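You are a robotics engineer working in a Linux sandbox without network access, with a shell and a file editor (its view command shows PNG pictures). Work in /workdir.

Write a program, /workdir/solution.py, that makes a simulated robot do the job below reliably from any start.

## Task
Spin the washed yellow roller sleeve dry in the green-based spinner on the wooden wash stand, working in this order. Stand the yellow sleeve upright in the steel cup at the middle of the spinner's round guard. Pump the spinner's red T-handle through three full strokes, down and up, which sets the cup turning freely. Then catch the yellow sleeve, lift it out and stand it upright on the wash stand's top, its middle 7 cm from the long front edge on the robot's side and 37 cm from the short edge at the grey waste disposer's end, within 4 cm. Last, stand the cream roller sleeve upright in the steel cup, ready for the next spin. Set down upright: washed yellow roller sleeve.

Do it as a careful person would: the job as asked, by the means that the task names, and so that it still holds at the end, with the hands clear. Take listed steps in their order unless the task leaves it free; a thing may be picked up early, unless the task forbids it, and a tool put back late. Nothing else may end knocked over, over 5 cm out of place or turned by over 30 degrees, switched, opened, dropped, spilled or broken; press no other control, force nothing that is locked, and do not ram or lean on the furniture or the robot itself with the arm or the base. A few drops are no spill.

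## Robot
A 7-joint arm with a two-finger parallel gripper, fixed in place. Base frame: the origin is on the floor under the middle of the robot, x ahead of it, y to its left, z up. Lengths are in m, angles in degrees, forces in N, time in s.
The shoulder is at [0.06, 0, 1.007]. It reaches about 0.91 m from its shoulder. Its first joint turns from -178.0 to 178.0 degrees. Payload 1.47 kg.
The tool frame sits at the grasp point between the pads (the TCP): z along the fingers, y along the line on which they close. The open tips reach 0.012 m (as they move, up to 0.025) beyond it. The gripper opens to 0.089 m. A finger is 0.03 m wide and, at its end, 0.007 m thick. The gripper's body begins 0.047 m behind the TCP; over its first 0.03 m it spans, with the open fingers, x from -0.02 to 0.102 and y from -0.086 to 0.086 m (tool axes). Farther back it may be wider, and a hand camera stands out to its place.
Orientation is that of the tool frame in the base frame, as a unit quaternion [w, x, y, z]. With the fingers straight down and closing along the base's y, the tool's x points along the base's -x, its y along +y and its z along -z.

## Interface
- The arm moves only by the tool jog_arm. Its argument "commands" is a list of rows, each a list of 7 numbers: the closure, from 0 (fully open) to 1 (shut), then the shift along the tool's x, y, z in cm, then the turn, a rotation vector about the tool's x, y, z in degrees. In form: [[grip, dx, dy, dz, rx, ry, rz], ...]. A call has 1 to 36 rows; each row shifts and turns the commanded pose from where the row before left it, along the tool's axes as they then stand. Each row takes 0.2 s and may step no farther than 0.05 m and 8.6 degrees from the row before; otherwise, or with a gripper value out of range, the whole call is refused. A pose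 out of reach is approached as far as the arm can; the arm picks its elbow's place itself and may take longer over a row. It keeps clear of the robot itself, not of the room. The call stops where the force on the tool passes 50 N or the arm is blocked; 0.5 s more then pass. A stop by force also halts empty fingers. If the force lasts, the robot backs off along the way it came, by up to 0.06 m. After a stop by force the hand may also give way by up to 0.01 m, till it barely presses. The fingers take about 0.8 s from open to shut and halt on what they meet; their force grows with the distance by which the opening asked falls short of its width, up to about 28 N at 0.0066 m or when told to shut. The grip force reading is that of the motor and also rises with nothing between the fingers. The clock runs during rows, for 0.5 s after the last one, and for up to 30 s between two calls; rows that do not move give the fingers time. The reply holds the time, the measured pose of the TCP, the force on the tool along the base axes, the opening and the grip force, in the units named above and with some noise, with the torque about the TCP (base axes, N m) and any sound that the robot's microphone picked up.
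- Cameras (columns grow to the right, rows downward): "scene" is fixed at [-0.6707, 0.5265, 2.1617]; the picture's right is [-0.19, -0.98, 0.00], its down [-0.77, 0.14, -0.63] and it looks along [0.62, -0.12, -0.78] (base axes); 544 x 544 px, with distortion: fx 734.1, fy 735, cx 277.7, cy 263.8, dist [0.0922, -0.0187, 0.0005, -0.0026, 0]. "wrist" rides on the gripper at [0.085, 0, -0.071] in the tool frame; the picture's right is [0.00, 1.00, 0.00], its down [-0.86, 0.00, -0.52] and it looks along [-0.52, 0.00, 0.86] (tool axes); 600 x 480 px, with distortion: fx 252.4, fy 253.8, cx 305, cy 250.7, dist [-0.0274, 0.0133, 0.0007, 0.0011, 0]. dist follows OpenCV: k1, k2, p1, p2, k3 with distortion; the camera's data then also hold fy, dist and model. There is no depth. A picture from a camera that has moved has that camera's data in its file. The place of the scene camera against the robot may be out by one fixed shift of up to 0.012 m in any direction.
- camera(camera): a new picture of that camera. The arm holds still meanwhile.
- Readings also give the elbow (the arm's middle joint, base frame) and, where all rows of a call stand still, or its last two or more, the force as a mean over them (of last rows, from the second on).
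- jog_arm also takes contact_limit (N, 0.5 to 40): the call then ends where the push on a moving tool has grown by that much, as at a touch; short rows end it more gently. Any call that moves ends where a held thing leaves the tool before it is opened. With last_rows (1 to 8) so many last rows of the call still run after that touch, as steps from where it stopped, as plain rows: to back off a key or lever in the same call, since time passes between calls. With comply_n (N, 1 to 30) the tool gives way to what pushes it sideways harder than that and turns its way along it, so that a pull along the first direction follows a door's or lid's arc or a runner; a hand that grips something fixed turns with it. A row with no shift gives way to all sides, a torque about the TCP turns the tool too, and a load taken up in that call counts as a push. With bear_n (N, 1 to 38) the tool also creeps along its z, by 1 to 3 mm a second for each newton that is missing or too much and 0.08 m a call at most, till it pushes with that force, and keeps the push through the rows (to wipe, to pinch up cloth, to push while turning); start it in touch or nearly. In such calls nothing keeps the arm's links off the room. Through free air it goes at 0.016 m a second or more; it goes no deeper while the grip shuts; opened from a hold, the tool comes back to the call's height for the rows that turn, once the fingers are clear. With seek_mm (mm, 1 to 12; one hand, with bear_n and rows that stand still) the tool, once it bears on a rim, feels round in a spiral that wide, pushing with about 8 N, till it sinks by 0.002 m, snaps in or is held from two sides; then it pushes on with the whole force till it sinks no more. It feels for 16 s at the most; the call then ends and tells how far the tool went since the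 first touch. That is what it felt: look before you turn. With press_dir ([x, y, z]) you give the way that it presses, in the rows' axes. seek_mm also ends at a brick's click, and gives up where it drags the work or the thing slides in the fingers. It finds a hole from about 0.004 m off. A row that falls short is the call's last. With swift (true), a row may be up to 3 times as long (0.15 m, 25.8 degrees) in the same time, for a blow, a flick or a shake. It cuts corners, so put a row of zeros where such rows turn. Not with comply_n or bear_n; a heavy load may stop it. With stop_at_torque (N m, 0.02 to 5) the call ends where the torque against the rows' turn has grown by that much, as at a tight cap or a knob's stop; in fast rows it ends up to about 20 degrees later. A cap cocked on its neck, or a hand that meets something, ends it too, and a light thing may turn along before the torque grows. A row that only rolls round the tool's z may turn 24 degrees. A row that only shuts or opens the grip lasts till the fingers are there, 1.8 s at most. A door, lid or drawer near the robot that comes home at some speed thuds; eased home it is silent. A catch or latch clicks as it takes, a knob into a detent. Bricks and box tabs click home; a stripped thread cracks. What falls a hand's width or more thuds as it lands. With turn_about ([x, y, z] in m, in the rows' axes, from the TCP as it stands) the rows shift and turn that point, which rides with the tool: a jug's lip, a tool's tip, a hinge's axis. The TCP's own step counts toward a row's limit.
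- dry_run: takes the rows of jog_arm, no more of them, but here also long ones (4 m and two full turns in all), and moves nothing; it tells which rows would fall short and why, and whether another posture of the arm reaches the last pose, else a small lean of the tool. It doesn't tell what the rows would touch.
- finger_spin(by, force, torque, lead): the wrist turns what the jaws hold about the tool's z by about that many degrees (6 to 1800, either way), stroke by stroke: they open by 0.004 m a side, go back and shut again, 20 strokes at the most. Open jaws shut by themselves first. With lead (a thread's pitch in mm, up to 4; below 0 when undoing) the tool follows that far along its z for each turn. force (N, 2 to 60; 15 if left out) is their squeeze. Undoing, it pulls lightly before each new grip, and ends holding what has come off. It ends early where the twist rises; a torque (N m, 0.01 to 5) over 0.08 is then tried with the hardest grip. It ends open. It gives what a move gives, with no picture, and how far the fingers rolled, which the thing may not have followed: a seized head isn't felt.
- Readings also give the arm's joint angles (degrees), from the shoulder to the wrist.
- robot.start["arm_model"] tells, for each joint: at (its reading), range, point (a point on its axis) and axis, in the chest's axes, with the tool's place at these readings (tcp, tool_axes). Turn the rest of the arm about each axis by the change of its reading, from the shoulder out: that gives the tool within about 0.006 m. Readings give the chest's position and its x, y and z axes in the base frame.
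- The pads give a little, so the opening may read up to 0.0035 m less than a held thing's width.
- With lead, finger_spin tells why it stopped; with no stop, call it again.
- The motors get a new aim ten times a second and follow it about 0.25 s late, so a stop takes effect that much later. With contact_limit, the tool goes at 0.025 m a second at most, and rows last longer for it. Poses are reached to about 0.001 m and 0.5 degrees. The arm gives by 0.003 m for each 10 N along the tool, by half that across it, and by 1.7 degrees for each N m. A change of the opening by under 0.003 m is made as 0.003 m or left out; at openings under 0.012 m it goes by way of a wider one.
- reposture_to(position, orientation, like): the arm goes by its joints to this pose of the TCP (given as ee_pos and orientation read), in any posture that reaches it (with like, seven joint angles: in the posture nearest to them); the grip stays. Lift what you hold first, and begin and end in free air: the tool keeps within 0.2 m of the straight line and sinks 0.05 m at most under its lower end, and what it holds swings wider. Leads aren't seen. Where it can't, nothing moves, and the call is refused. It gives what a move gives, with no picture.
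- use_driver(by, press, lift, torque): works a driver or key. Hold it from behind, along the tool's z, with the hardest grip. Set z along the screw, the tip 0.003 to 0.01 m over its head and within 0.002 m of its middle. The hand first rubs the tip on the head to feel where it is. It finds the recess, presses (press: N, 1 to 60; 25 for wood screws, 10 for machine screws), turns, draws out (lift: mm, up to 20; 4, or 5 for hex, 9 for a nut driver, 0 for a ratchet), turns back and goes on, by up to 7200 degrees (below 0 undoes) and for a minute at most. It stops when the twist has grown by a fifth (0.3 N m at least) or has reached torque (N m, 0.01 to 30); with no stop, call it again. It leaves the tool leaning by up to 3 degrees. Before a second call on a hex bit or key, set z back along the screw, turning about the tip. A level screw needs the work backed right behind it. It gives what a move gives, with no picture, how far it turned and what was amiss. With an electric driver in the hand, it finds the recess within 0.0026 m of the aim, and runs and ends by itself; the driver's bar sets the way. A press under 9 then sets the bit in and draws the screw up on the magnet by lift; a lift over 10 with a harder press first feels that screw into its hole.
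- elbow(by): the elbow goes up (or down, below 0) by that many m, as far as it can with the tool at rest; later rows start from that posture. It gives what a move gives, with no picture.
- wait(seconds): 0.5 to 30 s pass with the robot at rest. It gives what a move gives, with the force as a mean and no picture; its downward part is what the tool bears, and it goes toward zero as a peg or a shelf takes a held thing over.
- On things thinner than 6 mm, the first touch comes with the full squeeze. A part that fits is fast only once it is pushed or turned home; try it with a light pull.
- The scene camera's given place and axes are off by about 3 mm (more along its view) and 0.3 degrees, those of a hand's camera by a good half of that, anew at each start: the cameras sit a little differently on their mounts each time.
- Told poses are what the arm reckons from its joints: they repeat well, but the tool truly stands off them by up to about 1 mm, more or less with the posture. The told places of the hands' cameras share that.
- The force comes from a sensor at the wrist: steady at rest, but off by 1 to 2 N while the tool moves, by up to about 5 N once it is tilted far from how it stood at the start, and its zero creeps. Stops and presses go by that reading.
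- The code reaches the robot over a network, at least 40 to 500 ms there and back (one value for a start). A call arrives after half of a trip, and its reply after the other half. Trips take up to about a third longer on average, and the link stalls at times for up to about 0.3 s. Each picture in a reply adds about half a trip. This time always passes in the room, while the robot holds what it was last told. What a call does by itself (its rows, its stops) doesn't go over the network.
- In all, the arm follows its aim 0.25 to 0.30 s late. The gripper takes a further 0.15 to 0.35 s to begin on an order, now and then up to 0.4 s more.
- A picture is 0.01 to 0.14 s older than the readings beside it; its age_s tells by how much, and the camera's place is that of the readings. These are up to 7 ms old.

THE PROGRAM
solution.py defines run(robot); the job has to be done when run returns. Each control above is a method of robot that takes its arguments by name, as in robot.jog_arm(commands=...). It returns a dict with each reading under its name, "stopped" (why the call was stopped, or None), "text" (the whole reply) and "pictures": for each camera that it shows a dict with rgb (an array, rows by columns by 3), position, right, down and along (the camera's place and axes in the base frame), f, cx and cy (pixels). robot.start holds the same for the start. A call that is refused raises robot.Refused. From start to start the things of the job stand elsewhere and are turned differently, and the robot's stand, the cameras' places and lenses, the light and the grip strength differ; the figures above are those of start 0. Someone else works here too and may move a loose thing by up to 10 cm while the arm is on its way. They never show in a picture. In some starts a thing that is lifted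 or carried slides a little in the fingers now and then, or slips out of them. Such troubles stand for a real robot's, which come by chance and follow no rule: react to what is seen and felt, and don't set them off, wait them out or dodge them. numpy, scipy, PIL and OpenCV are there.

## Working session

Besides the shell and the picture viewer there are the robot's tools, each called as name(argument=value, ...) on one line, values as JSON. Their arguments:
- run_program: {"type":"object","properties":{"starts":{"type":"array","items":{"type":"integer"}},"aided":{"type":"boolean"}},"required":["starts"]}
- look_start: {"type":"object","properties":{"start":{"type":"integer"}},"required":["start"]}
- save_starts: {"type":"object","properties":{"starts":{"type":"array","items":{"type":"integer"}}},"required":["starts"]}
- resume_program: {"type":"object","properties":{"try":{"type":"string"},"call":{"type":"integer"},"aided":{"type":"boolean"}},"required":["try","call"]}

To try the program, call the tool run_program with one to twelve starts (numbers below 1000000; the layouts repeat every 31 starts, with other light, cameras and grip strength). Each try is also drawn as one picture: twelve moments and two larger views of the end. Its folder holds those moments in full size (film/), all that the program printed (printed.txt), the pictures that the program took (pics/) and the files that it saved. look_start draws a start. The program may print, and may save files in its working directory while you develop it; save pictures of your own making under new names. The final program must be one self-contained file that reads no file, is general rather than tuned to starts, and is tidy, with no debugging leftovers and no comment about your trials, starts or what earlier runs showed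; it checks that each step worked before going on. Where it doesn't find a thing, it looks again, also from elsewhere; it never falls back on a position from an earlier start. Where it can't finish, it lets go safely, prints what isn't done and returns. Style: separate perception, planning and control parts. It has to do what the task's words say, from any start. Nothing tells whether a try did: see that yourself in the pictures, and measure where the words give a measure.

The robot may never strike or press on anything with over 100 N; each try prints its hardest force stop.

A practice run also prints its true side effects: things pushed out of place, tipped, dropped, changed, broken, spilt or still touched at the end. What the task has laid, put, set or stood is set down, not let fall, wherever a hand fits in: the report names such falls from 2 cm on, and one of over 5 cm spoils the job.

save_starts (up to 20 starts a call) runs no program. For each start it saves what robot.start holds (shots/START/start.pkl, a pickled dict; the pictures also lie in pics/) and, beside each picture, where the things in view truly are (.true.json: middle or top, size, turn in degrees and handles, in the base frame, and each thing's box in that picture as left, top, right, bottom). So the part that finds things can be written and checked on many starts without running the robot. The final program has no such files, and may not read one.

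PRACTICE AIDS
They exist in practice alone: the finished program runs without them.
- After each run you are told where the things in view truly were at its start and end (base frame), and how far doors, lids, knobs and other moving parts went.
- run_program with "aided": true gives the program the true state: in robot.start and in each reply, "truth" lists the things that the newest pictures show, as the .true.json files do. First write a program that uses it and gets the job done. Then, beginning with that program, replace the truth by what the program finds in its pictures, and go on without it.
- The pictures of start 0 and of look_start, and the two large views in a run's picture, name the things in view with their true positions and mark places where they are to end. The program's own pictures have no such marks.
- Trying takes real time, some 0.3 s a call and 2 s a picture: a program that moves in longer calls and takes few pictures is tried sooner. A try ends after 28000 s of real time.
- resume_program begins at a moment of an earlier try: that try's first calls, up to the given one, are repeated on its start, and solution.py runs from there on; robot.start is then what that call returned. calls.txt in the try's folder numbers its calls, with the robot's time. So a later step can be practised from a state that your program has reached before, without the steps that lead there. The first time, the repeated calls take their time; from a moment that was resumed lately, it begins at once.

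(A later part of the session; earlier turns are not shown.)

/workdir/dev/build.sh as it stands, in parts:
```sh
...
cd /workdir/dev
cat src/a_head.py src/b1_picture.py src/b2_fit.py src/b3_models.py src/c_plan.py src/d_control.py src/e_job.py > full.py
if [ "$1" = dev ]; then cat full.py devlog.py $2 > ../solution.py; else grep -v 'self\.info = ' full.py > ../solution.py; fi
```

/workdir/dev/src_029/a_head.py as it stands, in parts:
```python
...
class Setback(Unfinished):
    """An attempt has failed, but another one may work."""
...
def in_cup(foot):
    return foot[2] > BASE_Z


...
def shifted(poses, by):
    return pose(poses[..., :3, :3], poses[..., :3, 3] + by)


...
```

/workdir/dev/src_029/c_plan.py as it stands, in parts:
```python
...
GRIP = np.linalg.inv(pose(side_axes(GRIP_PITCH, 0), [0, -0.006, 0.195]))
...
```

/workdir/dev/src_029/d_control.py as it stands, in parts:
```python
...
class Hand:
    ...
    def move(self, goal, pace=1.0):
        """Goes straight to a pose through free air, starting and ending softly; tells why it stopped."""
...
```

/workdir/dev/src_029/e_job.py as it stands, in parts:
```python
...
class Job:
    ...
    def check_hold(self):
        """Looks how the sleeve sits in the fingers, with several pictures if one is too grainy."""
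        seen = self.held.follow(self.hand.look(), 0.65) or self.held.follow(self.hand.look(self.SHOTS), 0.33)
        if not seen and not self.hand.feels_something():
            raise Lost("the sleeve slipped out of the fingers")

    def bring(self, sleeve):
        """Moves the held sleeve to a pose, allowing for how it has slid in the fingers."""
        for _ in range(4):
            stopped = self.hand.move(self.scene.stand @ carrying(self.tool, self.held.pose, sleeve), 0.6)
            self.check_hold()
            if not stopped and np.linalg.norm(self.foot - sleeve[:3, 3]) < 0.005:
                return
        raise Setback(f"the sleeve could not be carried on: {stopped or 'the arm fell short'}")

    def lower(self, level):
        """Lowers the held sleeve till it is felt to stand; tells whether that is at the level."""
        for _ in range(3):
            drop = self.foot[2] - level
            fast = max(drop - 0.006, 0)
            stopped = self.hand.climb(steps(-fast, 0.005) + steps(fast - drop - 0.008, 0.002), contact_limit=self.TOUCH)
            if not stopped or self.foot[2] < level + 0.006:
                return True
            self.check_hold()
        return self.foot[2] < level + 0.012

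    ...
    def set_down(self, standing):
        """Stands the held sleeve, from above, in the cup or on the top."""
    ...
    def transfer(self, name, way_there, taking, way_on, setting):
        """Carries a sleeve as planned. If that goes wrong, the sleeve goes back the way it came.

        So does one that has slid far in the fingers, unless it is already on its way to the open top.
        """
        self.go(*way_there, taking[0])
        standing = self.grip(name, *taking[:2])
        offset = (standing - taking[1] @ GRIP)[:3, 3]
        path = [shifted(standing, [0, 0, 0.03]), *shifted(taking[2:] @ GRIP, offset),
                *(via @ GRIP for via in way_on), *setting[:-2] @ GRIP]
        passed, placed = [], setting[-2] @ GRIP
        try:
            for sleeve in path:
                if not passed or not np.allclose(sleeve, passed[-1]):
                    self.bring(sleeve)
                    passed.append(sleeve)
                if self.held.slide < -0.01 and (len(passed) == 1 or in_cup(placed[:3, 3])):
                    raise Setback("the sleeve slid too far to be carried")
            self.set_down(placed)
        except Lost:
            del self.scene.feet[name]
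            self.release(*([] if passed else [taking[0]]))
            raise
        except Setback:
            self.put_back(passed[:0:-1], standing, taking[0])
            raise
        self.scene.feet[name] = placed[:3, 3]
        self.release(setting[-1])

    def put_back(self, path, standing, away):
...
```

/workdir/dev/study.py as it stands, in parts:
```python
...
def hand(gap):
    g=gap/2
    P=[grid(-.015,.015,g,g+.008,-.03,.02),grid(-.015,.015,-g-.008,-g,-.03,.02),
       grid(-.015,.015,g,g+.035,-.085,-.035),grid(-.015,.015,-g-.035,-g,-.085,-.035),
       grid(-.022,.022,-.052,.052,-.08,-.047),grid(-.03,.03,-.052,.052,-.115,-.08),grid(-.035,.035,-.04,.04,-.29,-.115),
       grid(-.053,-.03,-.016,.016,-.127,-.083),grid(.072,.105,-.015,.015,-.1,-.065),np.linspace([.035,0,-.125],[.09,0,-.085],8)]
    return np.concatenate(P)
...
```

```bash
cd /workdir/dev && python - <<'EOF'
p='src/e_job.py'
s=open(p).read()
old=s[s.index("    def bring(self, sleeve):"):s.index("    def lower(self, level):")]
new='''    def check_slide(self):
        if self.held.slide < -0.01:
            raise Setback("the sleeve slid too far to be carried")

    def lift_off(self):
        """Lifts a gripped sleeve a little and makes sure that it has come along."""
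        raised = self.scene.stand @ shifted(self.tool, [0, 0, 0.03])
        for _ in range(3):
            stopped = self.hand.move(raised, 0.6)
            self.check_hold()
            self.check_slide()
            if not stopped:
                return
        raise Setback(f"the sleeve could not be lifted: {stopped}")

'''+old
s=s.replace(old,new)
old=s[s.index("        path = [shifted(standing, [0, 0, 0.03])"):s.index("            self.set_down(placed)")]
new='''        path = [*shifted(taking[2:] @ GRIP, offset), *(via @ GRIP for via in way_on), *setting[:-2] @ GRIP]
        passed, placed = [], setting[-2] @ GRIP
        try:
            self.lift_off()
            for sleeve in path:
                if not passed or not np.allclose(sleeve, passed[-1]):
                    self.bring(sleeve)
                    passed.append(sleeve)
                if in_cup(placed[:3, 3]):
                    self.check_slide()
'''
s=s.replace(old,new)
s=s.replace("self.put_back(passed[:0:-1], standing, taking[0])","self.put_back(passed[::-1], standing, taking[0])")
open(p,'w').write(s)
EOF
diff -r src src_029; cat build.sh; cat devlog.py; cat lg.sh; cat src/b1_picture.py src/b2_fit.py
```

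```text
diff -r src/e_job.py src_029/e_job.py
164,178d163
<     def check_slide(self):
<         if self.held.slide < -0.01:
<             raise Setback("the sleeve slid too far to be carried")
< 
<     def lift_off(self):
<         """Lifts a gripped sleeve a little and makes sure that it has come along."""
<         raised = self.scene.stand @ shifted(self.tool, [0, 0, 0.03])
<         for _ in range(3):
<             stopped = self.hand.move(raised, 0.6)
<             self.check_hold()
<             self.check_slide()
<             if not stopped:
<                 return
<         raise Setback(f"the sleeve could not be lifted: {stopped}")
< 
236c221,222
<         path = [*shifted(taking[2:] @ GRIP, offset), *(via @ GRIP for via in way_on), *setting[:-2] @ GRIP]
---
>         path = [shifted(standing, [0, 0, 0.03]), *shifted(taking[2:] @ GRIP, offset),
>                 *(via @ GRIP for via in way_on), *setting[:-2] @ GRIP]
239d224
<             self.lift_off()
244,245c229,230
<                 if in_cup(placed[:3, 3]):
<                     self.check_slide()
---
>                 if self.held.slide < -0.01 and (len(passed) == 1 or in_cup(placed[:3, 3])):
>                     raise Setback("the sleeve slid too far to be carried")
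252c237
<             self.put_back(passed[::-1], standing, taking[0])
---
>             self.put_back(passed[:0:-1], standing, taking[0])
#!/bin/sh
# build.sh [dev]: concatenates the parts; with "dev" the logging wrapper is appended
cd /workdir/dev
cat src/a_head.py src/b1_picture.py src/b2_fit.py src/b3_models.py src/c_plan.py src/d_control.py src/e_job.py > full.py
if [ "$1" = dev ]; then cat full.py devlog.py $2 > ../solution.py; else grep -v 'self\.info = ' full.py > ../solution.py; fi


# ---------------- development logging ----------------
import functools, pickle, time, traceback
LOG = open("log.txt", "w")
REC = []
STATE = {"depth": 0, "job": None, "n": 0, "pic": 0}
np.set_printoptions(precision=4, suppress=True, linewidth=200)


def L(*a):
    job = STATE["job"]
    clock = job.hand.readings.get("clock", 0) if job is not None and hasattr(job, "hand") else 0
    print(f"{clock:6.1f} c{STATE['n']:<3d}" + "  " * STATE["depth"], *a, file=LOG, flush=True)


def short(v):
    if isinstance(v, Picture):
        return f"pic{getattr(v, 'num', '?')}"
    if isinstance(v, np.ndarray):
        return "P" + str(v[:3, 3]) if v.shape == (4, 4) else str(v) if v.size < 8 else f"arr{v.shape}"
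    if isinstance(v, (list, tuple)):
        return "[" + ", ".join(short(x) for x in v) + "]" if len(v) < 5 and not isinstance(v, Stage) else f"seq{len(v)}"
    if isinstance(v, (float, np.floating)):
        return f"{v:.4f}"
    return str(v)


def trace(cls, name, quiet=False, after=None):
    f = getattr(cls, name)

    @functools.wraps(f)
    def g(self, *a, **k):
        if cls is Job:
            STATE["job"] = self
        if not quiet:
            L(">", name, *[short(x) for x in a][:2])
        STATE["depth"] += 1
        t = time.process_time()
        try:
            r = f(self, *a, **k)
        except Exception as e:
            STATE["depth"] -= 1
            L("!", name, repr(e))
            raise
        STATE["depth"] -= 1
        if quiet or after:
            L("=", name, after(self, a, r) if after else short(r), f"({time.process_time() - t:.1f}s)")
        return r
    setattr(cls, name, g)


for n in "face view find_spinner look_over measure_spinner grip release feel_for_cup set_down transfer put_back clear_the_way put pump find_handle let_go".split():
    trace(Job, n)
trace(Job, "stroke", after=lambda s, a, r: short(r))
trace(Job, "lower", after=lambda s, a, r: f"{r} foot {s.foot}")
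trace(Job, "bring", True, lambda s, a, r: f"aim {a[0][:3, 3]} foot {s.foot} lean {np.degrees(turn_between(a[0], s.tool @ s.held.pose))[0]:.1f} heater {tool_room(s.tool[None], s.tool[None], hand_spheres(GRIP_GAP), HEATER)[0] * 1000:.0f}")
trace(Planner, "plan", True, lambda s, a, r: short(s.info) + f" vias {[len(w) for w, _ in r]}")
trace(Scene, "fit_stand", True, lambda s, a, r: f"{r} {short(s.info)} cup(base) {carry(s.stand, IN_CUP)} yaw {np.degrees(np.arctan2(s.stand[1, 0], s.stand[0, 0])):.2f}")
trace(Scene, "handle_is_up", True, lambda s, a, r: f"{short(a[0])} {r} {short(s.info)}")
trace(Scene, "search_sleeve", True, lambda s, a, r: f"{a[0]} {short(a[1])} {r} {short(s.info)} {s.feet.get(a[0])}")
trace(Job, "sight_sleeve", True, lambda s, a, r: f"{a[0]} {r} base {carry(s.scene.stand, r)}")
trace(HeldSleeve, "follow", True, lambda s, a, r: f"{short(a[0])} ncc {s.info[0]:.2f} slide {s.slide * 1000:.1f} tilt {np.degrees(turn_between(s.gripped, s.pose))[0]:.1f} dfoot {(np.linalg.inv(s.gripped) @ s.pose)[1, 3] * 1000:.1f} gap {STATE['job'].hand.gap:.4f} sq {STATE['job'].hand.readings['finger_force']:.1f}")

_fit_sleeve = Scene.fit_sleeve
def fit_sleeve(self, name, picture, foot, slack=12):
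    r = _fit_sleeve(self, name, picture, foot, slack)
    if slack == 12:
        L("  fit_sleeve", name, short(picture), "shift", (r[0] - foot)[:2], f"share {r[1]:.2f}")
    return r
Scene.fit_sleeve = fit_sleeve

_find_stand = find_stand
def find_stand(pictures, random):
    r = _find_stand(pictures, random)
    L("= find_stand", carry(r[0], IN_CUP), f"yaw {np.degrees(np.arctan2(r[0][1, 0], r[0][0, 0])):.1f} q {r[1]:.2f}")
    return r

_look = Hand.look
def look(self, count=1):
    p = _look(self, count)
    job = STATE["job"]
    for _ in range(count):
        STATE["pic"] += 1
        p.num = STATE["pic"]
        REC.append(dict(num=p.num, call=STATE["n"], tool=p.tool, camera=p.camera, stand=job.scene.stand, mount=job.scene.mount,
                        feet=dict(job.scene.feet), held=None if job.held is None else (job.held.gripped, job.held.pose),
                        joints=self.joints))
    return p
trace(Hand, "set_gap", True, lambda s, a, r: f"{a[0]} gap {s.gap} force {s.readings['finger_force']}")
trace(Hand, "feels_something", True, lambda s, a, r: f"{r} gap {s.gap} force {s.readings['finger_force']}")
Hand.look = look


class Spy:
    def __init__(self, robot):
        self.robot, self.start, self.Refused = robot, robot.start, robot.Refused

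    def camera(self, **k):
        STATE["n"] += 1
        r = self.robot.camera(**k)
        if "truth" in r:
            STATE["truth"] = r["truth"]
        return r

    def jog_arm(self, **k):
        STATE["n"] += 1
        r = self.robot.jog_arm(**k)
        F = np.array(r["force"])
        if r["stopped"] or np.linalg.norm(F) > 6 or "contact_limit" in k or "sound" in r["text"].lower():
            extra = [x for x in r["text"].split("\n") if "sound" in x.lower() or "heard" in x.lower()]
            L("  jog", len(k["commands"]), "stop:", (r["stopped"] or "").split(";")[0].replace("the force on the tool changed by as much as was asked", "touch").replace("stopped in ", ""), "F", F, "z", r["ee_pos"][2], extra)
        return r


_run = run
def run(robot):
    t = time.process_time()
    try:
        _run(Spy(robot))
    except Exception:
        L(traceback.format_exc())
        print(traceback.format_exc()[-600:])
    L(f"cpu {time.process_time() - t:.0f}")
    pickle.dump(REC, open("rec.pkl", "wb"))
#!/bin/sh
# lg.sh RUNPREFIX: the noteworthy lines of the logs
for d in /workdir/runs/$1*; do echo "== $(basename $d): $(grep -c 'jog 8 stop: row' $d/log.txt) missed probes; $(grep 'fit_stand' $d/log.txt | grep -c False) failed fits; plans $(grep '= plan' $d/log.txt | sed 's/.*plan \[\([0-9]*\), \([0-9.]*\),.*/\2/' | sort -n | head -2 | tr '\n' ' ') minshare $(grep 'fit_sleeve' $d/log.txt | sed 's/.*share //' | sort -n | head -2 | tr '\n' ' ') search $(grep 'search_sleeve' $d/log.txt | awk '{print $8}' | tr -d '[]' | sort -n | head -2| tr '\n' ' ') ncc $(grep '= follow' $d/log.txt | sed 's/.*ncc \([0-9.]*\).*/\1/' | sort -n | head -1) sq $(grep '= follow' $d/log.txt | sed 's/.*sq \([0-9.]*\).*/\1/' | sort -n | sed -n '1p;$p' | tr '\n' ' ') slide $(grep '= follow' $d/log.txt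 | sed 's/.*slide \([-0-9.]*\).*/\1/' | sort -n | head -1) Fmax $(grep ' jog ' $d/log.txt | sed 's/.*F \[.* \([-0-9.]*\) *\] z.*/\1/' | sort -n | tail -1)"; grep -E ' ! |False|Traceback|heard' $d/log.txt | grep -v 'thud' | cut -c1-170; done
# ======================================================================================
# Perception
# ======================================================================================

def ramp(values, low, high):
    return np.clip((values - low) / (high - low), 0, 1)


def sample(image, pixels):
    """Bilinear samples of an image at pixels (..., 2)."""
    flat = np.asarray(pixels, np.float32).reshape(-1, 2)
    padded = np.resize(flat, (-(-len(flat) // 256), 256, 2))
    values = cv2.remap(image, padded, None, cv2.INTER_LINEAR, borderMode=cv2.BORDER_REPLICATE)
    return values.reshape((-1,) + image.shape[2:])[:len(flat)].reshape(pixels.shape[:-1] + image.shape[2:])


class Picture:
    """A picture and its colours, with the told poses (base frame) of its camera and of the tool."""

    def __init__(self, shot, tool):
        self.tool = tool
        self.camera = pose(np.array([shot["right"], shot["down"], shot["along"]]).T, shot["position"])
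        self.focal, self.centre = np.array([shot["f"], shot["fy"]]), np.array([shot["cx"], shot["cy"]])
        self.lens = shot["dist"]
        self.rgb = shot["rgb"].astype(np.float32)
        self.size = np.array(self.rgb.shape[1::-1])
        self.logs = np.log(cv2.GaussianBlur(self.rgb, (0, 0), 1.0) + 4)
        warm, sallow = self.logs[..., 0] - self.logs[..., 1], self.logs[..., 1] - self.logs[..., 2]
        lit = ramp(self.logs.max(2), 3.0, 3.5)
        self.colours = {
            "red": lit * ramp(warm, 0.62, 0.85),
            "green": lit * ramp(sallow / 2 - warm, 0.17, 0.28) * ramp(warm, 0.08, 0),
            "blue": lit * ramp(warm + sallow, 0.12, -0.02) * ramp(self.logs[..., 1], 5.2, 4.8),
            "yellow": lit * ramp(sallow - warm, 0.22, 0.38) * ramp(warm, -0.02, 0.06)}

    def project(self, points, camera=None):
        """The pixels of points, and which of them are in the picture, for a pose of its camera."""
        camera = self.camera if camera is None else camera
        x, y, z = np.moveaxis((points - camera[:3, 3]) @ camera[:3, :3], -1, 0)
        ahead = np.hypot(x, y) < 1.8 * z
        x, y = np.where(ahead, x, 0) / np.maximum(z, 1e-3), np.where(ahead, y, 0) / np.maximum(z, 1e-3)
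        k1, k2, p1, p2, k3 = self.lens
        square = x * x + y * y
        gain = 1 + square * (k1 + square * (k2 + square * k3)) + 2 * (p1 * y + p2 * x)
        pixels = np.stack([x * gain + p2 * square, y * gain + p1 * square], -1) * self.focal + self.centre
        return pixels, ahead & ((pixels > 2) & (pixels < self.size - 3)).all(-1)


def grid(*values):
    """All combinations of one value from each list."""
    return np.stack(np.meshgrid(*values), -1).reshape(-1, len(values))


# Coloured patches that are fixed to the stand: colour, height, weight and points.
LANDMARKS = [
    ("green", 0.93, 1.5, np.array([p for p in grid(np.linspace(-0.335, -0.075, 11), np.linspace(-0.115, 0.075, 8))
                                   if np.linalg.norm(p - CUP) > GUARD_RADIUS])),
    ("red", HANDLE[2], 1.0, grid([HANDLE[0]], HANDLE[1] + np.linspace(-0.04, 0.04, 7))),
    ("red", 1.415, 0.3, np.array([[-0.09, -0.06]])),                        # the heater's switch
    ("red", 1.163, 0.3, np.array([[0.205, -0.06]])),                        # the disposer's button
    ("blue", 1.1, 0.7, DISPOSER + grid(np.linspace(-0.06, 0.06, 4), np.linspace(-0.06, 0.06, 4))),
    ("blue", 1.385, 0.5, grid(np.linspace(-0.325, -0.075, 10), [-0.056]))]   # the heater's panel


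def find_stand(pictures, random):
    """The stand's rough frame from the colours in the pictures, and how well they fit (0 to 1)."""
    cell, reach = 0.005, 1.25
    line = np.arange(-reach, reach, cell)
    plans = []
    for colour, height, _, _ in LANDMARKS:
        total = count = 0
        for picture in pictures:
            pixels, inside = picture.project(vectors(line[None], line[:, None], height))
            total, count = total + sample(picture.colours[colour], pixels) * inside, count + inside
        plans.append((total / np.maximum(count, 1) ** 0.5).astype(np.float32))

    # A guess is the handle's place and the stand's turn; the robot stands before the front edge.
    robot, yaw = grid(np.arange(-0.5, 0.5, 0.025), np.arange(-0.85, -0.3, 0.025)), np.arange(0, 2 * np.pi, 0.09)
    handles = np.einsum("aij,nj->ani", turn(vectors(0, 0, yaw))[:, :2, :2], HANDLE[:2] - robot)
    guesses = np.column_stack([handles.reshape(-1, 2), np.repeat(yaw, len(robot))])
    for blur in (0.02, 0.014, 0.01, 0.007, 0.005, 0.005):
        cos, sin = np.cos(guesses[:, 2:]), np.sin(guesses[:, 2:])
        scores = 0
        for plan, (_, _, weight, points) in zip(plans, LANDMARKS):
            x, y = (points - HANDLE[:2]).T
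            places = np.stack([cos * x - sin * y, sin * x + cos * y], -1) + guesses[:, None, :2]
            blurred = cv2.GaussianBlur(plan, (0, 0), blur / cell)
            scores = scores + weight * np.sqrt(sample(blurred, (places + reach) / cell).mean(1))
        best = guesses[np.argsort(-scores)[:300]]
        guesses = np.vstack([best, np.repeat(best, 20, 0) + random.normal(0, [blur, blur, 3 * blur], (6000, 3))])
    frame = floor_frame(*best[0]) @ floor_frame(*-HANDLE[:2], 0)
    return frame, scores.max() / sum(weight for _, _, weight, _ in LANDMARKS)


class Line(NamedTuple):
    """A line that is expected in a picture, and how it looks there.

    An "edge" parts any two colours, a "ridge" is a thin bright line, and the other looks
    name the shade on the right of the line as one goes along it.
    """
    picture: Picture
    pixels: np.ndarray
    visible: np.ndarray
    look: str

    def pieces(self):
        """The middles, spans and unit normals of its straight pieces, and which can be seen."""
        spans = np.diff(self.pixels, axis=-2)
        normals = spans[..., ::-1] * [-1, 1] / (np.linalg.norm(spans, axis=-1, keepdims=True) + 1e-9)
        return self.pixels[..., 1:, :] - spans / 2, spans, normals, self.visible[..., 1:] & self.visible[..., :-1]

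    def support(self, width=1.5):
        """For each piece, how clearly (0 to 1) the colour changes across it rather than along it."""
        middles, _, normals, visible = self.pieces()
        across, along = (np.linalg.norm((sample(self.picture.logs, middles + width * way)
                                         - sample(self.picture.logs, middles - width * way)) @ CONTRASTS, axis=-1)
                         for way in (normals, normals[..., ::-1] * [1, -1]))
        return visible * np.maximum(across - 2 * along, 0) / (across + 0.08)

    def peaks(self, reach):
        """For each piece, the offsets along its normal of what looks like it, and their strengths."""
        middles, spans, normals, visible = self.pieces()
        offsets = np.arange(-reach - 3, reach + 3.1, 0.5)
        spots = (middles[:, None, None] + normals[:, None, None] * offsets[:, None, None]
                 + spans[:, None, None] * np.linspace(-0.4, 0.4, 5)[:, None])
        profiles = sample(self.picture.rgb, spots).mean(2)
        profiles /= profiles[:, abs(offsets) < 4].mean((1, 2), keepdims=True) + 8
        if self.look == "ridge":
            answers = -gaussian_filter1d(profiles.mean(2), 2.4, 1, order=2) * 9
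        else:
            steps = gaussian_filter1d(profiles, 1.4, 1, order=1) * 5
            answers = (np.linalg.norm(steps @ CONTRASTS, axis=2) if self.look == "edge"
                       else steps @ SHADES[self.look])
        before, at, after = answers[:, 4:-6], answers[:, 5:-5], answers[:, 6:-4]
        is_peak = (at > before) & (at >= after) & (at > 0) & visible[:, None]
        shifts = 0.25 * (after - before) / np.maximum(2 * at - before - after, 1e-9)
        return offsets[5:-5] + np.where(is_peak, shifts, 0), np.where(is_peak, at ** 2 / (at ** 2 + 0.1 ** 2), 0)


CONTRASTS = np.array([[0.33, 1.2, 0], [0.33, -1.2, 1], [0.33, 0, -1]])
SHADES = {"dark": np.array([-0.33, -0.33, -0.33]), "red": np.array([1, -0.7, -0.3]), "green": np.array([-1, 2, -1])}


def fit(model, spreads, slack):
    """The changes, within about their spreads, that lay a model's lines on the pictures.

    The model gives the lines for such changes; they begin up to slack pixels off. Also
    returned is, for each line, how many of its pieces are visible and how many were found.
    """
    changes = np.zeros(len(spreads))
    for blur in np.geomspace(slack / 2, 0.6, 5):
        lines = model(changes)
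        middles, _, normals, _ = (np.concatenate(part) for part in zip(*(line.pieces() for line in lines)))
        offsets, strengths = (np.concatenate(part) for part in zip(*(line.peaks(2 * blur + 2) for line in lines)))
        effects = np.column_stack([
            ((np.concatenate([line.pieces()[0] for line in model(changes + nudge)]) - middles) * normals).sum(1)
            for nudge in np.diag(spreads) / 100]) * 100
        step = np.zeros(len(spreads))
        for _ in range(8):
            odds = strengths * np.exp(-0.5 * ((offsets - (effects @ step)[:, None]) / blur) ** 2)
            trust = odds / (odds.sum(1, keepdims=True) + 0.15)
            found = trust.sum(1)
            step = np.linalg.solve(effects.T @ (effects * found[:, None]) + 2 * np.eye(len(step)),
                                   effects.T @ (trust * offsets).sum(1) - 2 * changes / spreads)
        changes = changes + step * spreads
    ends = np.cumsum([len(line.pixels) - 1 for line in lines])[:-1]
    return changes, np.array([(line.pieces()[3].sum(), (part > 0.5).sum())
                              for line, part in zip(lines, np.split(found, ends))])
```

```bash
cd /workdir/dev && ./build.sh dev && cd /workdir && python -c "import ast;ast.parse(open('solution.py').read())"
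```

```text
(no output)
```

run_program(starts=[152,156,164,165,166,167,168,169,170,171,172,173])

```text
start 152: the program ran to its end; ended at 257 s after 151 calls; force stops 0; side effects: none; picture: runs/030_start152/film.png
truly, at the start (base frame, m): washed roller sleeve middle [0.569, -0.18, 1.014], turned 65.0 degrees; roller spinner cup top [0.71, 0.11, 0.952], turned -90.0 degrees; roller spinner plunger middle [0.71, -0.04, 1.122], slid to -0.0 (shut 0.0, open 0.08); wash stand top top [0.73, -0.14, 0.9], turned -90.0 degrees; roller sleeve middle [0.556, -0.039, 1.014], turned -70.0 degrees; water heater switch middle [0.671, -0.05, 1.415], turned to -7.0 degrees (shut -7.0, open 7.0)
truly, at the end (base frame, m): washed roller sleeve middle [0.6, -0.168, 1.014], turned 171.0 degrees; roller spinner cup top [0.71, 0.11, 0.952], turned 62.0 degrees; roller spinner plunger middle [0.71, -0.04, 1.122], slid to -0.0 (shut 0.0, open 0.08); wash stand top top [0.73, -0.14, 0.9], turned -90.0 degrees; roller sleeve middle [0.71, 0.111, 1.066], turned -37.0 degrees; water heater switch middle [0.671, -0.05, 1.415], turned to -7.0 degrees (shut -7.0, open 7.0); water heater thermostat middle [0.665, 0.12, 1.405], turned to 0.0 degrees (shut 0.0, open 160.0)
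truly, parts that move: roller spinner plunger slides from 0 (shut) to 80 (open) mm: -0 at the start, -0 to 80 on the way, -0 at the end; water heater switch turns from -7 (shut) to 7 (open) degrees: -7 at the start, -7 to -7 on the way, -7 at the end; water heater thermostat turns from 0 (shut) to 160 (open) degrees: 0 at the start, 0 to 0 on the way, 0 at the end; roller spinner spindle turns from 0 (shut) to 360 (open) degrees: 0 at the start, -0.9 to 6991.8 on the way, 6991.6 at the end; water heater inlet valve turns from 90 (shut) to 0 (open) degrees: 90 at the start, 90 to 90 on the way, 90 at the end; waste disposer reset button slides from 0 (shut) to 3 (open) mm: -0 at the start, -0 to -0 on the way, -0 at the end; waste disposer shaft turns from 0 (shut) to 360 (open) degrees: 0 at the start, 0 to 0 on the way, 0 at the end; waste disposer switch turns from -7 (shut) to 7 (open) degrees: -7 at the start, -7 to -7 on the way, -7 at the end
Trying again: the sleeve slid too far to be carried.
Done: the yellow sleeve is spun and stands on the wash stand, the cream one stands in the cup.

start 156: the program ran to its end; ended at 225 s after 131 calls; force stops 0; side effects: none; picture: runs/030_start156/film.png
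truly, at the start (base frame, m): washed roller sleeve middle [0.376, 0.351, 1.014], turned 1.0 degrees; roller spinner cup top [0.318, 0.615, 0.952], turned -45.0 degrees; roller spinner plunger middle [0.424, 0.509, 1.122], slid to -0.0 (shut 0.0, open 0.08); wash stand top top [0.509, 0.453, 0.9], turned -45.0 degrees; roller sleeve middle [0.283, 0.429, 1.014], turned -60.0 degrees; waste disposer reset button middle [0.612, 0.265, 1.162], slid to -0.0 (shut 0.0, open 0.003); water heater switch middle [0.404, 0.475, 1.415], turned to -7.0 degrees (shut -7.0, open 7.0)
truly, at the end (base frame, m): washed roller sleeve middle [0.436, 0.339, 1.014], turned -2.0 degrees; roller spinner plunger middle [0.424, 0.509, 1.122], slid to -0.0 (shut 0.0, open 0.08); wash stand top top [0.509, 0.453, 0.9], turned -45.0 degrees; roller sleeve middle [0.317, 0.616, 1.066], turned -82.0 degrees; water heater switch middle [0.404, 0.475, 1.415], turned to -7.0 degrees (shut -7.0, open 7.0); water heater thermostat middle [0.279, 0.59, 1.405], turned to 0.0 degrees (shut 0.0, open 160.0); waste disposer reset button middle [0.612, 0.265, 1.162], slid to -0.0 (shut 0.0, open 0.003)
truly, parts that move: roller spinner plunger slides from 0 (shut) to 80 (open) mm: -0 at the start, -0 to 80 on the way, -0 at the end; waste disposer reset button slides from 0 (shut) to 3 (open) mm: -0 at the start, -0 to -0 on the way, -0 at the end; water heater switch turns from -7 (shut) to 7 (open) degrees: -7 at the start, -7 to -7 on the way, -7 at the end; water heater thermostat turns from 0 (shut) to 160 (open) degrees: 0 at the start, 0 to 0 on the way, 0 at the end; roller spinner spindle turns from 0 (shut) to 360 (open) degrees: 0 at the start, 0 to 7232.2 on the way, 7229.2 at the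 end; water heater inlet valve turns from 90 (shut) to 0 (open) degrees: 90 at the start, 90 to 90 on the way, 90 at the end; waste disposer shaft turns from 0 (shut) to 360 (open) degrees: 0 at the start, 0 to 0 on the way, 0 at the end; waste disposer switch turns from -7 (shut) to 7 (open) degrees: -7 at the start, -7 to -7 on the way, -7 at the end
Done: the yellow sleeve is spun and stands on the wash stand, the cream one stands in the cup.

start 164: the program ran to its end; ended at 189 s after 119 calls; force stops 0; side effects: none; picture: runs/030_start164/film.png
truly, at the start (base frame, m): washed roller sleeve middle [0.413, 0.33, 1.014], turned 133.0 degrees; roller spinner cup top [0.354, 0.58, 0.952], turned -45.0 degrees; roller spinner plunger middle [0.46, 0.474, 1.122], slid to -0.0 (shut 0.0, open 0.08); wash stand top top [0.544, 0.417, 0.9], turned -45.0 degrees; roller sleeve middle [0.249, 0.477, 1.014], turned 166.0 degrees; waste disposer reset button middle [0.647, 0.23, 1.162], slid to -0.0 (shut 0.0, open 0.003); hex crank wrench middle [0.51, 0.19, 0.907], turned -45.0 degrees; water heater switch middle [0.439, 0.439, 1.415], turned to -7.0 degrees (shut -7.0, open 7.0)
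truly, at the end (base frame, m): washed roller sleeve middle [0.475, 0.304, 1.014], turned 96.0 degrees; roller spinner cup top [0.354, 0.58, 0.952], turned -99.0 degrees; roller spinner plunger middle [0.46, 0.474, 1.122], slid to -0.0 (shut 0.0, open 0.08); wash stand top top [0.544, 0.417, 0.9], turned -45.0 degrees; roller sleeve middle [0.353, 0.58, 1.066], turned 158.0 degrees; water heater switch middle [0.439, 0.439, 1.415], turned to -7.0 degrees (shut -7.0, open 7.0); water heater thermostat middle [0.315, 0.555, 1.405], turned to 0.0 degrees (shut 0.0, open 160.0)
truly, parts that move: roller spinner plunger slides from 0 (shut) to 80 (open) mm: -0 at the start, -0 to 80 on the way, -0 at the end; waste disposer reset button slides from 0 (shut) to 3 (open) mm: -0 at the start, -0 to -0 on the way, -0 at the end; water heater switch turns from -7 (shut) to 7 (open) degrees: -7 at the start, -7 to -7 on the way, -7 at the end; water heater thermostat turns from 0 (shut) to 160 (open) degrees: 0 at the start, 0 to 0 on the way, 0 at the end; water heater inlet valve turns from 90 (shut) to 0 (open) degrees: 90 at the start, 90 to 90 on the way, 90 at the end; roller spinner spindle turns from 0 (shut) to 360 (open) degrees: 0 at the start, 0 to 7509.6 on the way, 7505.8 at the end; waste disposer shaft turns from 0 (shut) to 360 (open) degrees: 0 at the start, 0 to 0 on the way, 0 at the end; waste disposer switch turns from -7 (shut) to 7 (open) degrees: -7 at the start, -7 to -7 on the way, -7 at the end
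Done: the yellow sleeve is spun and stands on the wash stand, the cream one stands in the cup.

start 165: the program ran to its end; ended at 207 s after 144 calls; force stops 0; side effects: none; picture: runs/030_start165/film.png
truly, at the start (base frame, m): washed roller sleeve middle [0.361, 0.218, 1.014], turned 92.0 degrees; roller spinner plunger middle [0.51, 0.11, 1.122], slid to -0.0 (shut 0.0, open 0.08); wash stand top top [0.53, 0.01, 0.9], turned -90.0 degrees; roller sleeve middle [0.375, 0.385, 1.014], turned -90.0 degrees; water heater switch middle [0.472, 0.1, 1.415], turned to -7.0 degrees (shut -7.0, open 7.0); waste disposer reset button middle [0.47, -0.195, 1.162], slid to -0.0 (shut 0.0, open 0.003); water heater thermostat middle [0.465, 0.27, 1.405], turned to 0.0 degrees (shut 0.0, open 160.0)
truly, at the end (base frame, m): washed roller sleeve middle [0.401, -0.019, 1.014], turned -27.0 degrees; roller spinner cup top [0.51, 0.26, 0.952], turned -175.0 degrees; roller spinner plunger middle [0.51, 0.11, 1.122], slid to -0.0 (shut 0.0, open 0.08); wash stand top top [0.53, 0.01, 0.9], turned -90.0 degrees; roller sleeve middle [0.509, 0.262, 1.066], turned -112.0 degrees; water heater switch middle [0.472, 0.1, 1.415], turned to -7.0 degrees (shut -7.0, open 7.0); water heater thermostat middle [0.465, 0.27, 1.405], turned to 0.0 degrees (shut 0.0, open 160.0); waste disposer reset button middle [0.47, -0.195, 1.162], slid to -0.0 (shut 0.0, open 0.003)
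truly, parts that move: roller spinner plunger slides from 0 (shut) to 80 (open) mm: -0 at the start, -0 to 80 on the way, -0 at the end; water heater switch turns from -7 (shut) to 7 (open) degrees: -7 at the start, -7 to -7 on the way, -7 at the end; waste disposer reset button slides from 0 (shut) to 3 (open) mm: -0 at the start, -0 to -0 on the way, -0 at the end; water heater thermostat turns from 0 (shut) to 160 (open) degrees: 0 at the start, 0 to 0 on the way, 0 at the end; water heater inlet valve turns from 90 (shut) to 0 (open) degrees: 90 at the start, 90 to 90 on the way, 90 at the end; roller spinner spindle turns from 0 (shut) to 360 (open) degrees: 0 at the start, 0 to 7117.7 on the way, 7115 at the end; waste disposer shaft turns from 0 (shut) to 360 (open) degrees: 0 at the start, 0 to 0 on the way, 0 at the end; waste disposer switch turns from -7 (shut) to 7 (open) degrees: -7 at the start, -7 to -7 on the way, -7 at the end
Done: the yellow sleeve is spun and stands on the wash stand, the cream one stands in the cup.

start 166: the program ran to its end; ended at 224 s after 124 calls; force stops 0; side effects: none; picture: runs/030_start166/film.png
truly, at the start (base frame, m): washed roller sleeve middle [0.56, 0.283, 1.014], turned 133.0 degrees; roller spinner cup top [0.459, 0.545, 0.952], turned -45.0 degrees; roller spinner plunger middle [0.566, 0.439, 1.122], slid to -0.0 (shut 0.0, open 0.08); wash stand top top [0.65, 0.382, 0.9], turned -45.0 degrees; roller sleeve middle [0.406, 0.404, 1.014], turned -45.0 degrees
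truly, at the end (base frame, m): washed roller sleeve middle [0.581, 0.271, 1.014], turned 80.0 degrees; roller spinner cup top [0.459, 0.545, 0.952], turned -97.0 degrees; roller spinner plunger middle [0.566, 0.439, 1.122], slid to -0.0 (shut 0.0, open 0.08); wash stand top top [0.65, 0.382, 0.9], turned -45.0 degrees; roller sleeve middle [0.46, 0.545, 1.066], turned -45.0 degrees; water heater switch middle [0.545, 0.404, 1.415], turned to -7.0 degrees (shut -7.0, open 7.0); water heater thermostat middle [0.42, 0.52, 1.405], turned to 0.0 degrees (shut 0.0, open 160.0); waste disposer reset button middle [0.753, 0.195, 1.162], slid to -0.0 (shut 0.0, open 0.003); hex crank wrench middle [0.616, 0.155, 0.907], turned -45.0 degrees; water heater inlet valve middle [0.573, 0.654, 1.23], turned to 90.0 degrees (shut 90.0, open 0.0); roller spinner spindle middle [0.459, 0.545, 0.97], turned to 7507.9 degrees (shut 0.0, open 360.0)
truly, parts that move: roller spinner plunger slides from 0 (shut) to 80 (open) mm: -0 at the start, -0 to 80 on the way, -0 at the end; water heater switch turns from -7 (shut) to 7 (open) degrees: -7 at the start, -7 to -7 on the way, -7 at the end; water heater thermostat turns from 0 (shut) to 160 (open) degrees: 0 at the start, 0 to 0 on the way, 0 at the end; water heater inlet valve turns from 90 (shut) to 0 (open) degrees: 90 at the start, 90 to 90 on the way, 90 at the end; roller spinner spindle turns from 0 (shut) to 360 (open) degrees: 0 at the start, -1.9 to 7510.9 on the way, 7507.9 at the end; waste disposer reset button slides from 0 (shut) to 3 (open) mm: -0 at the start, -0 to -0 on the way, -0 at the end; waste disposer switch turns from -7 (shut) to 7 (open) degrees: -7 at the start, -7 to -7 on the way, -7 at the end; waste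 disposer shaft turns from 0 (shut) to 360 (open) degrees: 0 at the start, 0 to 0 on the way, 0 at the end
Done: the yellow sleeve is spun and stands on the wash stand, the cream one stands in the cup.

start 167: the program ran to its end; ended at 303 s after 202 calls; force stops 0; side effects: none; picture: runs/030_start167/film.png
truly, at the start (base frame, m): washed roller sleeve middle [0.268, -0.247, 1.014], turned -174.0 degrees; roller spinner cup top [0.544, -0.177, 0.952], turned -135.0 degrees; roller spinner plunger middle [0.438, -0.283, 1.122], slid to -0.0 (shut 0.0, open 0.08); wash stand top top [0.382, -0.368, 0.9], turned -135.0 degrees; roller sleeve middle [0.36, -0.166, 1.014], turned -136.0 degrees; water heater thermostat middle [0.52, -0.138, 1.405], turned to 0.0 degrees (shut 0.0, open 160.0); water heater switch middle [0.404, -0.263, 1.415], turned to -7.0 degrees (shut -7.0, open 7.0)
truly, at the end (base frame, m): washed roller sleeve middle [0.269, -0.297, 1.014], turned -55.0 degrees; roller spinner plunger middle [0.438, -0.283, 1.122], slid to -0.0 (shut 0.0, open 0.08); wash stand top top [0.382, -0.368, 0.9], turned -135.0 degrees; roller sleeve middle [0.546, -0.177, 1.066], turned -139.0 degrees; water heater switch middle [0.404, -0.263, 1.415], turned to -7.0 degrees (shut -7.0, open 7.0); water heater thermostat middle [0.52, -0.138, 1.405], turned to 0.0 degrees (shut 0.0, open 160.0); waste disposer reset button middle [0.194, -0.47, 1.162], slid to -0.0 (shut 0.0, open 0.003); water heater inlet valve middle [0.653, -0.291, 1.23], turned to 90.0 degrees (shut 90.0, open 0.0)
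truly, parts that move: roller spinner plunger slides from 0 (shut) to 80 (open) mm: -0 at the start, -0 to 80 on the way, -0 at the end; water heater thermostat turns from 0 (shut) to 160 (open) degrees: 0 at the start, 0 to 0 on the way, 0 at the end; water heater switch turns from -7 (shut) to 7 (open) degrees: -7 at the start, -7 to -7 on the way, -7 at the end; water heater inlet valve turns from 90 (shut) to 0 (open) degrees: 90 at the start, 90 to 90 on the way, 90 at the end; roller spinner spindle turns from 0 (shut) to 360 (open) degrees: 0 at the start, -0.3 to 7312 on the way, 7311.5 at the end; waste disposer reset button slides from 0 (shut) to 3 (open) mm: -0 at the start, -0 to -0 on the way, -0 at the end; waste disposer shaft turns from 0 (shut) to 360 (open) degrees: 0 at the start, 0 to 0 on the way, 0 at the end; waste disposer switch turns from -7 (shut) to 7 (open) degrees: -7 at the start, -7 to -7 on the way, -7 at the end
Trying again: the arm has no clear way.
Done: the yellow sleeve is spun and stands on the wash stand, the cream one stands in the cup.

start 168: the program ran to its end; ended at 198 s after 116 calls; force stops 0; side effects: none; picture: runs/030_start168/film.png
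truly, at the start (base frame, m): washed roller sleeve middle [0.358, -0.238, 1.014], turned 169.0 degrees; roller spinner plunger middle [0.438, -0.353, 1.122], slid to -0.0 (shut 0.0, open 0.08); wash stand top top [0.382, -0.438, 0.9], turned -135.0 degrees; roller sleeve middle [0.484, -0.102, 1.014], turned -124.0 degrees; water heater thermostat middle [0.52, -0.208, 1.405], turned to 0.0 degrees (shut 0.0, open 160.0); water heater switch middle [0.404, -0.333, 1.415], turned to -7.0 degrees (shut -7.0, open 7.0)
truly, at the end (base frame, m): washed roller sleeve middle [0.27, -0.366, 1.014], turned -9.0 degrees; roller spinner cup top [0.545, -0.247, 0.952], turned 64.0 degrees; roller spinner plunger middle [0.438, -0.353, 1.122], slid to -0.0 (shut 0.0, open 0.08); wash stand top top [0.382, -0.438, 0.9], turned -135.0 degrees; roller sleeve middle [0.545, -0.246, 1.066], turned -130.0 degrees; water heater switch middle [0.404, -0.333, 1.415], turned to -7.0 degrees (shut -7.0, open 7.0); water heater thermostat middle [0.52, -0.208, 1.405], turned to 0.0 degrees (shut 0.0, open 160.0); waste disposer reset button middle [0.195, -0.541, 1.162], slid to -0.0 (shut 0.0, open 0.003)
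truly, parts that move: roller spinner plunger slides from 0 (shut) to 80 (open) mm: -0 at the start, -0 to 80 on the way, -0 at the end; water heater thermostat turns from 0 (shut) to 160 (open) degrees: 0 at the start, 0 to 0 on the way, 0 at the end; water heater switch turns from -7 (shut) to 7 (open) degrees: -7 at the start, -7 to -7 on the way, -7 at the end; water heater inlet valve turns from 90 (shut) to 0 (open) degrees: 90 at the start, 90 to 90 on the way, 90 at the end; roller spinner spindle turns from 0 (shut) to 360 (open) degrees: 0 at the start, 0 to 7398.6 on the way, 7398.5 at the end; waste disposer reset button slides from 0 (shut) to 3 (open) mm: -0 at the start, -0 to -0 on the way, -0 at the end; waste disposer shaft turns from 0 (shut) to 360 (open) degrees: 0 at the start, 0 to 0 on the way, 0 at the end; waste disposer switch turns from -7 (shut) to 7 (open) degrees: -7 at the start, -7 to -7 on the way, -7 at the end
Done: the yellow sleeve is spun and stands on the wash stand, the cream one stands in the cup.

start 169: the program ran to its end; ended at 256 s after 122 calls; force stops 0; side effects: none; picture: runs/030_start169/film.png
truly, at the start (base frame, m): washed roller sleeve middle [0.27, -0.457, 1.014], turned 38.0 degrees; roller spinner plunger middle [0.439, -0.495, 1.122], slid to -0.0 (shut 0.0, open 0.08); wash stand top top [0.382, -0.58, 0.9], turned -135.0 degrees; roller sleeve middle [0.424, -0.305, 1.014], turned -85.0 degrees; water heater thermostat middle [0.52, -0.35, 1.405], turned to 0.0 degrees (shut 0.0, open 160.0); water heater switch middle [0.404, -0.475, 1.415], turned to -7.0 degrees (shut -7.0, open 7.0)
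truly, at the end (base frame, m): washed roller sleeve middle [0.27, -0.507, 1.014], turned -71.0 degrees; roller spinner plunger middle [0.439, -0.495, 1.122], slid to -0.0 (shut 0.0, open 0.08); wash stand top top [0.382, -0.58, 0.9], turned -135.0 degrees; roller sleeve middle [0.545, -0.389, 1.066], turned -92.0 degrees; water heater switch middle [0.404, -0.475, 1.415], turned to -7.0 degrees (shut -7.0, open 7.0); water heater thermostat middle [0.52, -0.35, 1.405], turned to 0.0 degrees (shut 0.0, open 160.0); waste disposer reset button middle [0.195, -0.682, 1.162], slid to -0.0 (shut 0.0, open 0.003)
truly, parts that move: roller spinner plunger slides from 0 (shut) to 80 (open) mm: -0 at the start, -0 to 80 on the way, -0 at the end; water heater thermostat turns from 0 (shut) to 160 (open) degrees: 0 at the start, 0 to 0 on the way, 0 at the end; water heater switch turns from -7 (shut) to 7 (open) degrees: -7 at the start, -7 to -7 on the way, -7 at the end; water heater inlet valve turns from 90 (shut) to 0 (open) degrees: 90 at the start, 90 to 90 on the way, 90 at the end; roller spinner spindle turns from 0 (shut) to 360 (open) degrees: 0 at the start, -0.9 to 7456 on the way, 7454 at the end; waste disposer reset button slides from 0 (shut) to 3 (open) mm: -0 at the start, -0 to -0 on the way, -0 at the end; waste disposer switch turns from -7 (shut) to 7 (open) degrees: -7 at the start, -7 to -7 on the way, -7 at the end; waste disposer shaft turns from 0 (shut) to 360 (open) degrees: 0 at the start, 0 to 0 on the way, 0 at the end
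Done: the yellow sleeve is spun and stands on the wash stand, the cream one stands in the cup.

start 170: the program ran to its end; ended at 188 s after 131 calls; force stops 0; side effects: none; picture: runs/030_start170/film.png
truly, at the start (base frame, m): washed roller sleeve middle [0.521, 0.026, 1.014], turned 134.0 degrees; roller spinner plunger middle [0.66, 0.06, 1.122], slid to -0.0 (shut 0.0, open 0.08); wash stand top top [0.68, -0.04, 0.9], turned -90.0 degrees; roller sleeve middle [0.506, 0.224, 1.014], turned 92.0 degrees; water heater switch middle [0.622, 0.05, 1.415], turned to -7.0 degrees (shut -7.0, open 7.0); water heater thermostat middle [0.615, 0.22, 1.405], turned to 0.0 degrees (shut 0.0, open 160.0)
truly, at the end (base frame, m): washed roller sleeve middle [0.549, -0.072, 1.014], turned -159.0 degrees; roller spinner plunger middle [0.66, 0.06, 1.122], slid to -0.0 (shut 0.0, open 0.08); wash stand top top [0.68, -0.04, 0.9], turned -90.0 degrees; roller sleeve middle [0.661, 0.211, 1.066], turned 82.0 degrees; water heater switch middle [0.622, 0.05, 1.415], turned to -7.0 degrees (shut -7.0, open 7.0); water heater thermostat middle [0.615, 0.22, 1.405], turned to 0.0 degrees (shut 0.0, open 160.0); water heater inlet valve middle [0.818, 0.206, 1.23], turned to 90.0 degrees (shut 90.0, open 0.0)
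truly, parts that move: roller spinner plunger slides from 0 (shut) to 80 (open) mm: -0 at the start, -0 to 80 on the way, -0 at the end; water heater switch turns from -7 (shut) to 7 (open) degrees: -7 at the start, -7 to -7 on the way, -7 at the end; water heater thermostat turns from 0 (shut) to 160 (open) degrees: 0 at the start, 0 to 0 on the way, 0 at the end; waste disposer reset button slides from 0 (shut) to 3 (open) mm: -0 at the start, -0 to -0 on the way, -0 at the end; water heater inlet valve turns from 90 (shut) to 0 (open) degrees: 90 at the start, 90 to 90 on the way, 90 at the end; roller spinner spindle turns from 0 (shut) to 360 (open) degrees: 0 at the start, 0 to 7603 on the way, 7599.4 at the end; waste disposer shaft turns from 0 (shut) to 360 (open) degrees: 0 at the start, 0 to 0 on the way, 0 at the end; waste disposer switch turns from -7 (shut) to 7 (open) degrees: -7 at the start, -7 to -7 on the way, -7 at the end
Done: the yellow sleeve is spun and stands on the wash stand, the cream one stands in the cup.

start 171: the program ran to its end; ended at 178 s after 116 calls; force stops 0; side effects: none; picture: runs/030_start171/film.png
truly, at the start (base frame, m): washed roller sleeve middle [0.333, 0.248, 1.014], turned -61.0 degrees; roller spinner cup top [0.389, 0.403, 0.952], turned -45.0 degrees; roller spinner plunger middle [0.495, 0.297, 1.122], slid to -0.0 (shut 0.0, open 0.08); wash stand top top [0.58, 0.241, 0.9], turned -45.0 degrees; roller sleeve middle [0.212, 0.389, 1.014], turned 52.0 degrees; water heater switch middle [0.475, 0.263, 1.415], turned to -7.0 degrees (shut -7.0, open 7.0); water heater thermostat middle [0.35, 0.378, 1.405], turned to 0.0 degrees (shut 0.0, open 160.0); waste disposer reset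 button middle [0.682, 0.053, 1.162], slid to -0.0 (shut 0.0, open 0.003)
truly, at the end (base frame, m): washed roller sleeve middle [0.51, 0.128, 1.014], turned -89.0 degrees; roller spinner plunger middle [0.495, 0.297, 1.122], slid to -0.0 (shut 0.0, open 0.08); wash stand top top [0.58, 0.241, 0.9], turned -45.0 degrees; roller sleeve middle [0.389, 0.404, 1.066], turned 42.0 degrees; water heater thermostat middle [0.35, 0.378, 1.405], turned to 0.0 degrees (shut 0.0, open 160.0); water heater switch middle [0.475, 0.263, 1.415], turned to -7.0 degrees (shut -7.0, open 7.0)
truly, parts that move: roller spinner plunger slides from 0 (shut) to 80 (open) mm: -0 at the start, -0 to 80 on the way, -0 at the end; water heater switch turns from -7 (shut) to 7 (open) degrees: -7 at the start, -7 to -7 on the way, -7 at the end; water heater thermostat turns from 0 (shut) to 160 (open) degrees: 0 at the start, 0 to 0 on the way, 0 at the end; waste disposer reset button slides from 0 (shut) to 3 (open) mm: -0 at the start, -0 to -0 on the way, -0 at the end; water heater inlet valve turns from 90 (shut) to 0 (open) degrees: 90 at the start, 90 to 90 on the way, 90 at the end; roller spinner spindle turns from 0 (shut) to 360 (open) degrees: 0 at the start, -0.5 to 7551.1 on the way, 7550.1 at the end; waste disposer shaft turns from 0 (shut) to 360 (open) degrees: 0 at the start, 0 to 0 on the way, 0 at the end; waste disposer switch turns from -7 (shut) to 7 (open) degrees: -7 at the start, -7 to -7 on the way, -7 at the end
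Done: the yellow sleeve is spun and stands on the wash stand, the cream one stands in the cup.

start 172: the program ran to its end; ended at 255 s after 195 calls; force stops 0; side effects: none; picture: runs/030_start172/film.png
truly, at the start (base frame, m): washed roller sleeve middle [0.371, 0.171, 1.014], turned -9.0 degrees; roller spinner plunger middle [0.51, 0.21, 1.122], slid to -0.0 (shut 0.0, open 0.08); wash stand top top [0.53, 0.11, 0.9], turned -90.0 degrees; roller sleeve middle [0.373, 0.283, 1.014], turned -90.0 degrees; water heater switch middle [0.472, 0.2, 1.415], turned to -7.0 degrees (shut -7.0, open 7.0); water heater thermostat middle [0.465, 0.37, 1.405], turned to 0.0 degrees (shut 0.0, open 160.0); waste disposer reset button middle [0.47, -0.095, 1.162], slid to -0.0 (shut 0.0, open 0.003)
truly, at the end (base frame, m): washed roller sleeve middle [0.403, 0.08, 1.014], turned -36.0 degrees; roller spinner plunger middle [0.51, 0.21, 1.122], slid to -0.0 (shut 0.0, open 0.08); wash stand top top [0.53, 0.11, 0.9], turned -90.0 degrees; roller sleeve middle [0.511, 0.36, 1.066], turned -69.0 degrees; water heater switch middle [0.472, 0.2, 1.415], turned to -7.0 degrees (shut -7.0, open 7.0); water heater thermostat middle [0.465, 0.37, 1.405], turned to 0.0 degrees (shut 0.0, open 160.0); waste disposer reset button middle [0.47, -0.095, 1.162], slid to -0.0 (shut 0.0, open 0.003); water heater inlet valve middle [0.668, 0.356, 1.23], turned to 90.0 degrees (shut 90.0, open 0.0); roller spinner spindle middle [0.51, 0.36, 0.97], turned to 7590.8 degrees (shut 0.0, open 360.0)
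truly, parts that move: roller spinner plunger slides from 0 (shut) to 80 (open) mm: -0 at the start, -0 to 80 on the way, -0 at the end; water heater switch turns from -7 (shut) to 7 (open) degrees: -7 at the start, -7 to -7 on the way, -7 at the end; water heater thermostat turns from 0 (shut) to 160 (open) degrees: 0 at the start, 0 to 0 on the way, 0 at the end; waste disposer reset button slides from 0 (shut) to 3 (open) mm: -0 at the start, -0 to -0 on the way, -0 at the end; water heater inlet valve turns from 90 (shut) to 0 (open) degrees: 90 at the start, 90 to 90 on the way, 90 at the end; roller spinner spindle turns from 0 (shut) to 360 (open) degrees: 0 at the start, 0 to 7590.8 on the way, 7590.8 at the end; waste disposer shaft turns from 0 (shut) to 360 (open) degrees: 0 at the start, 0 to 0 on the way, 0 at the end; waste disposer switch turns from -7 (shut) to 7 (open) degrees: -7 at the start, -7 to -7 on the way, -7 at the end
Done: the yellow sleeve is spun and stands on the wash stand, the cream one stands in the cup.

start 173: the program ran to its end; ended at 178 s after 121 calls; force stops 0; side effects: none; picture: runs/030_start173/film.png
truly, at the start (base frame, m): washed roller sleeve middle [0.308, -0.429, 1.014], turned 6.0 degrees; roller spinner cup top [0.544, -0.389, 0.952], turned -135.0 degrees; roller spinner plunger middle [0.438, -0.495, 1.122], slid to -0.0 (shut 0.0, open 0.08); wash stand top top [0.382, -0.58, 0.9], turned -135.0 degrees; roller sleeve middle [0.467, -0.264, 1.014], turned -167.0 degrees
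truly, at the end (base frame, m): washed roller sleeve middle [0.269, -0.509, 1.014], turned 33.0 degrees; roller spinner plunger middle [0.438, -0.495, 1.122], slid to -0.0 (shut 0.0, open 0.08); wash stand top top [0.382, -0.58, 0.9], turned -135.0 degrees; roller sleeve middle [0.546, -0.388, 1.066], turned -168.0 degrees; water heater switch middle [0.404, -0.475, 1.415], turned to -7.0 degrees (shut -7.0, open 7.0); water heater thermostat middle [0.52, -0.35, 1.405], turned to 0.0 degrees (shut 0.0, open 160.0); waste disposer reset button middle [0.194, -0.682, 1.162], slid to -0.0 (shut 0.0, open 0.003)
truly, parts that move: roller spinner plunger slides from 0 (shut) to 80 (open) mm: -0 at the start, -0 to 80 on the way, -0 at the end; water heater switch turns from -7 (shut) to 7 (open) degrees: -7 at the start, -7 to -7 on the way, -7 at the end; water heater thermostat turns from 0 (shut) to 160 (open) degrees: 0 at the start, 0 to 0 on the way, 0 at the end; water heater inlet valve turns from 90 (shut) to 0 (open) degrees: 90 at the start, 90 to 90 on the way, 90 at the end; roller spinner spindle turns from 0 (shut) to 360 (open) degrees: 0 at the start, -2.6 to 7226.8 on the way, 7226.6 at the end; waste disposer reset button slides from 0 (shut) to 3 (open) mm: -0 at the start, -0 to -0 on the way, -0 at the end; waste disposer shaft turns from 0 (shut) to 360 (open) degrees: 0 at the start, 0 to 0 on the way, 0 at the end; waste disposer switch turns from -7 (shut) to 7 (open) degrees: -7 at the start, -7 to -7 on the way, -7 at the end
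Done: the yellow sleeve is spun and stands on the wash stand, the cream one stands in the cup.
```

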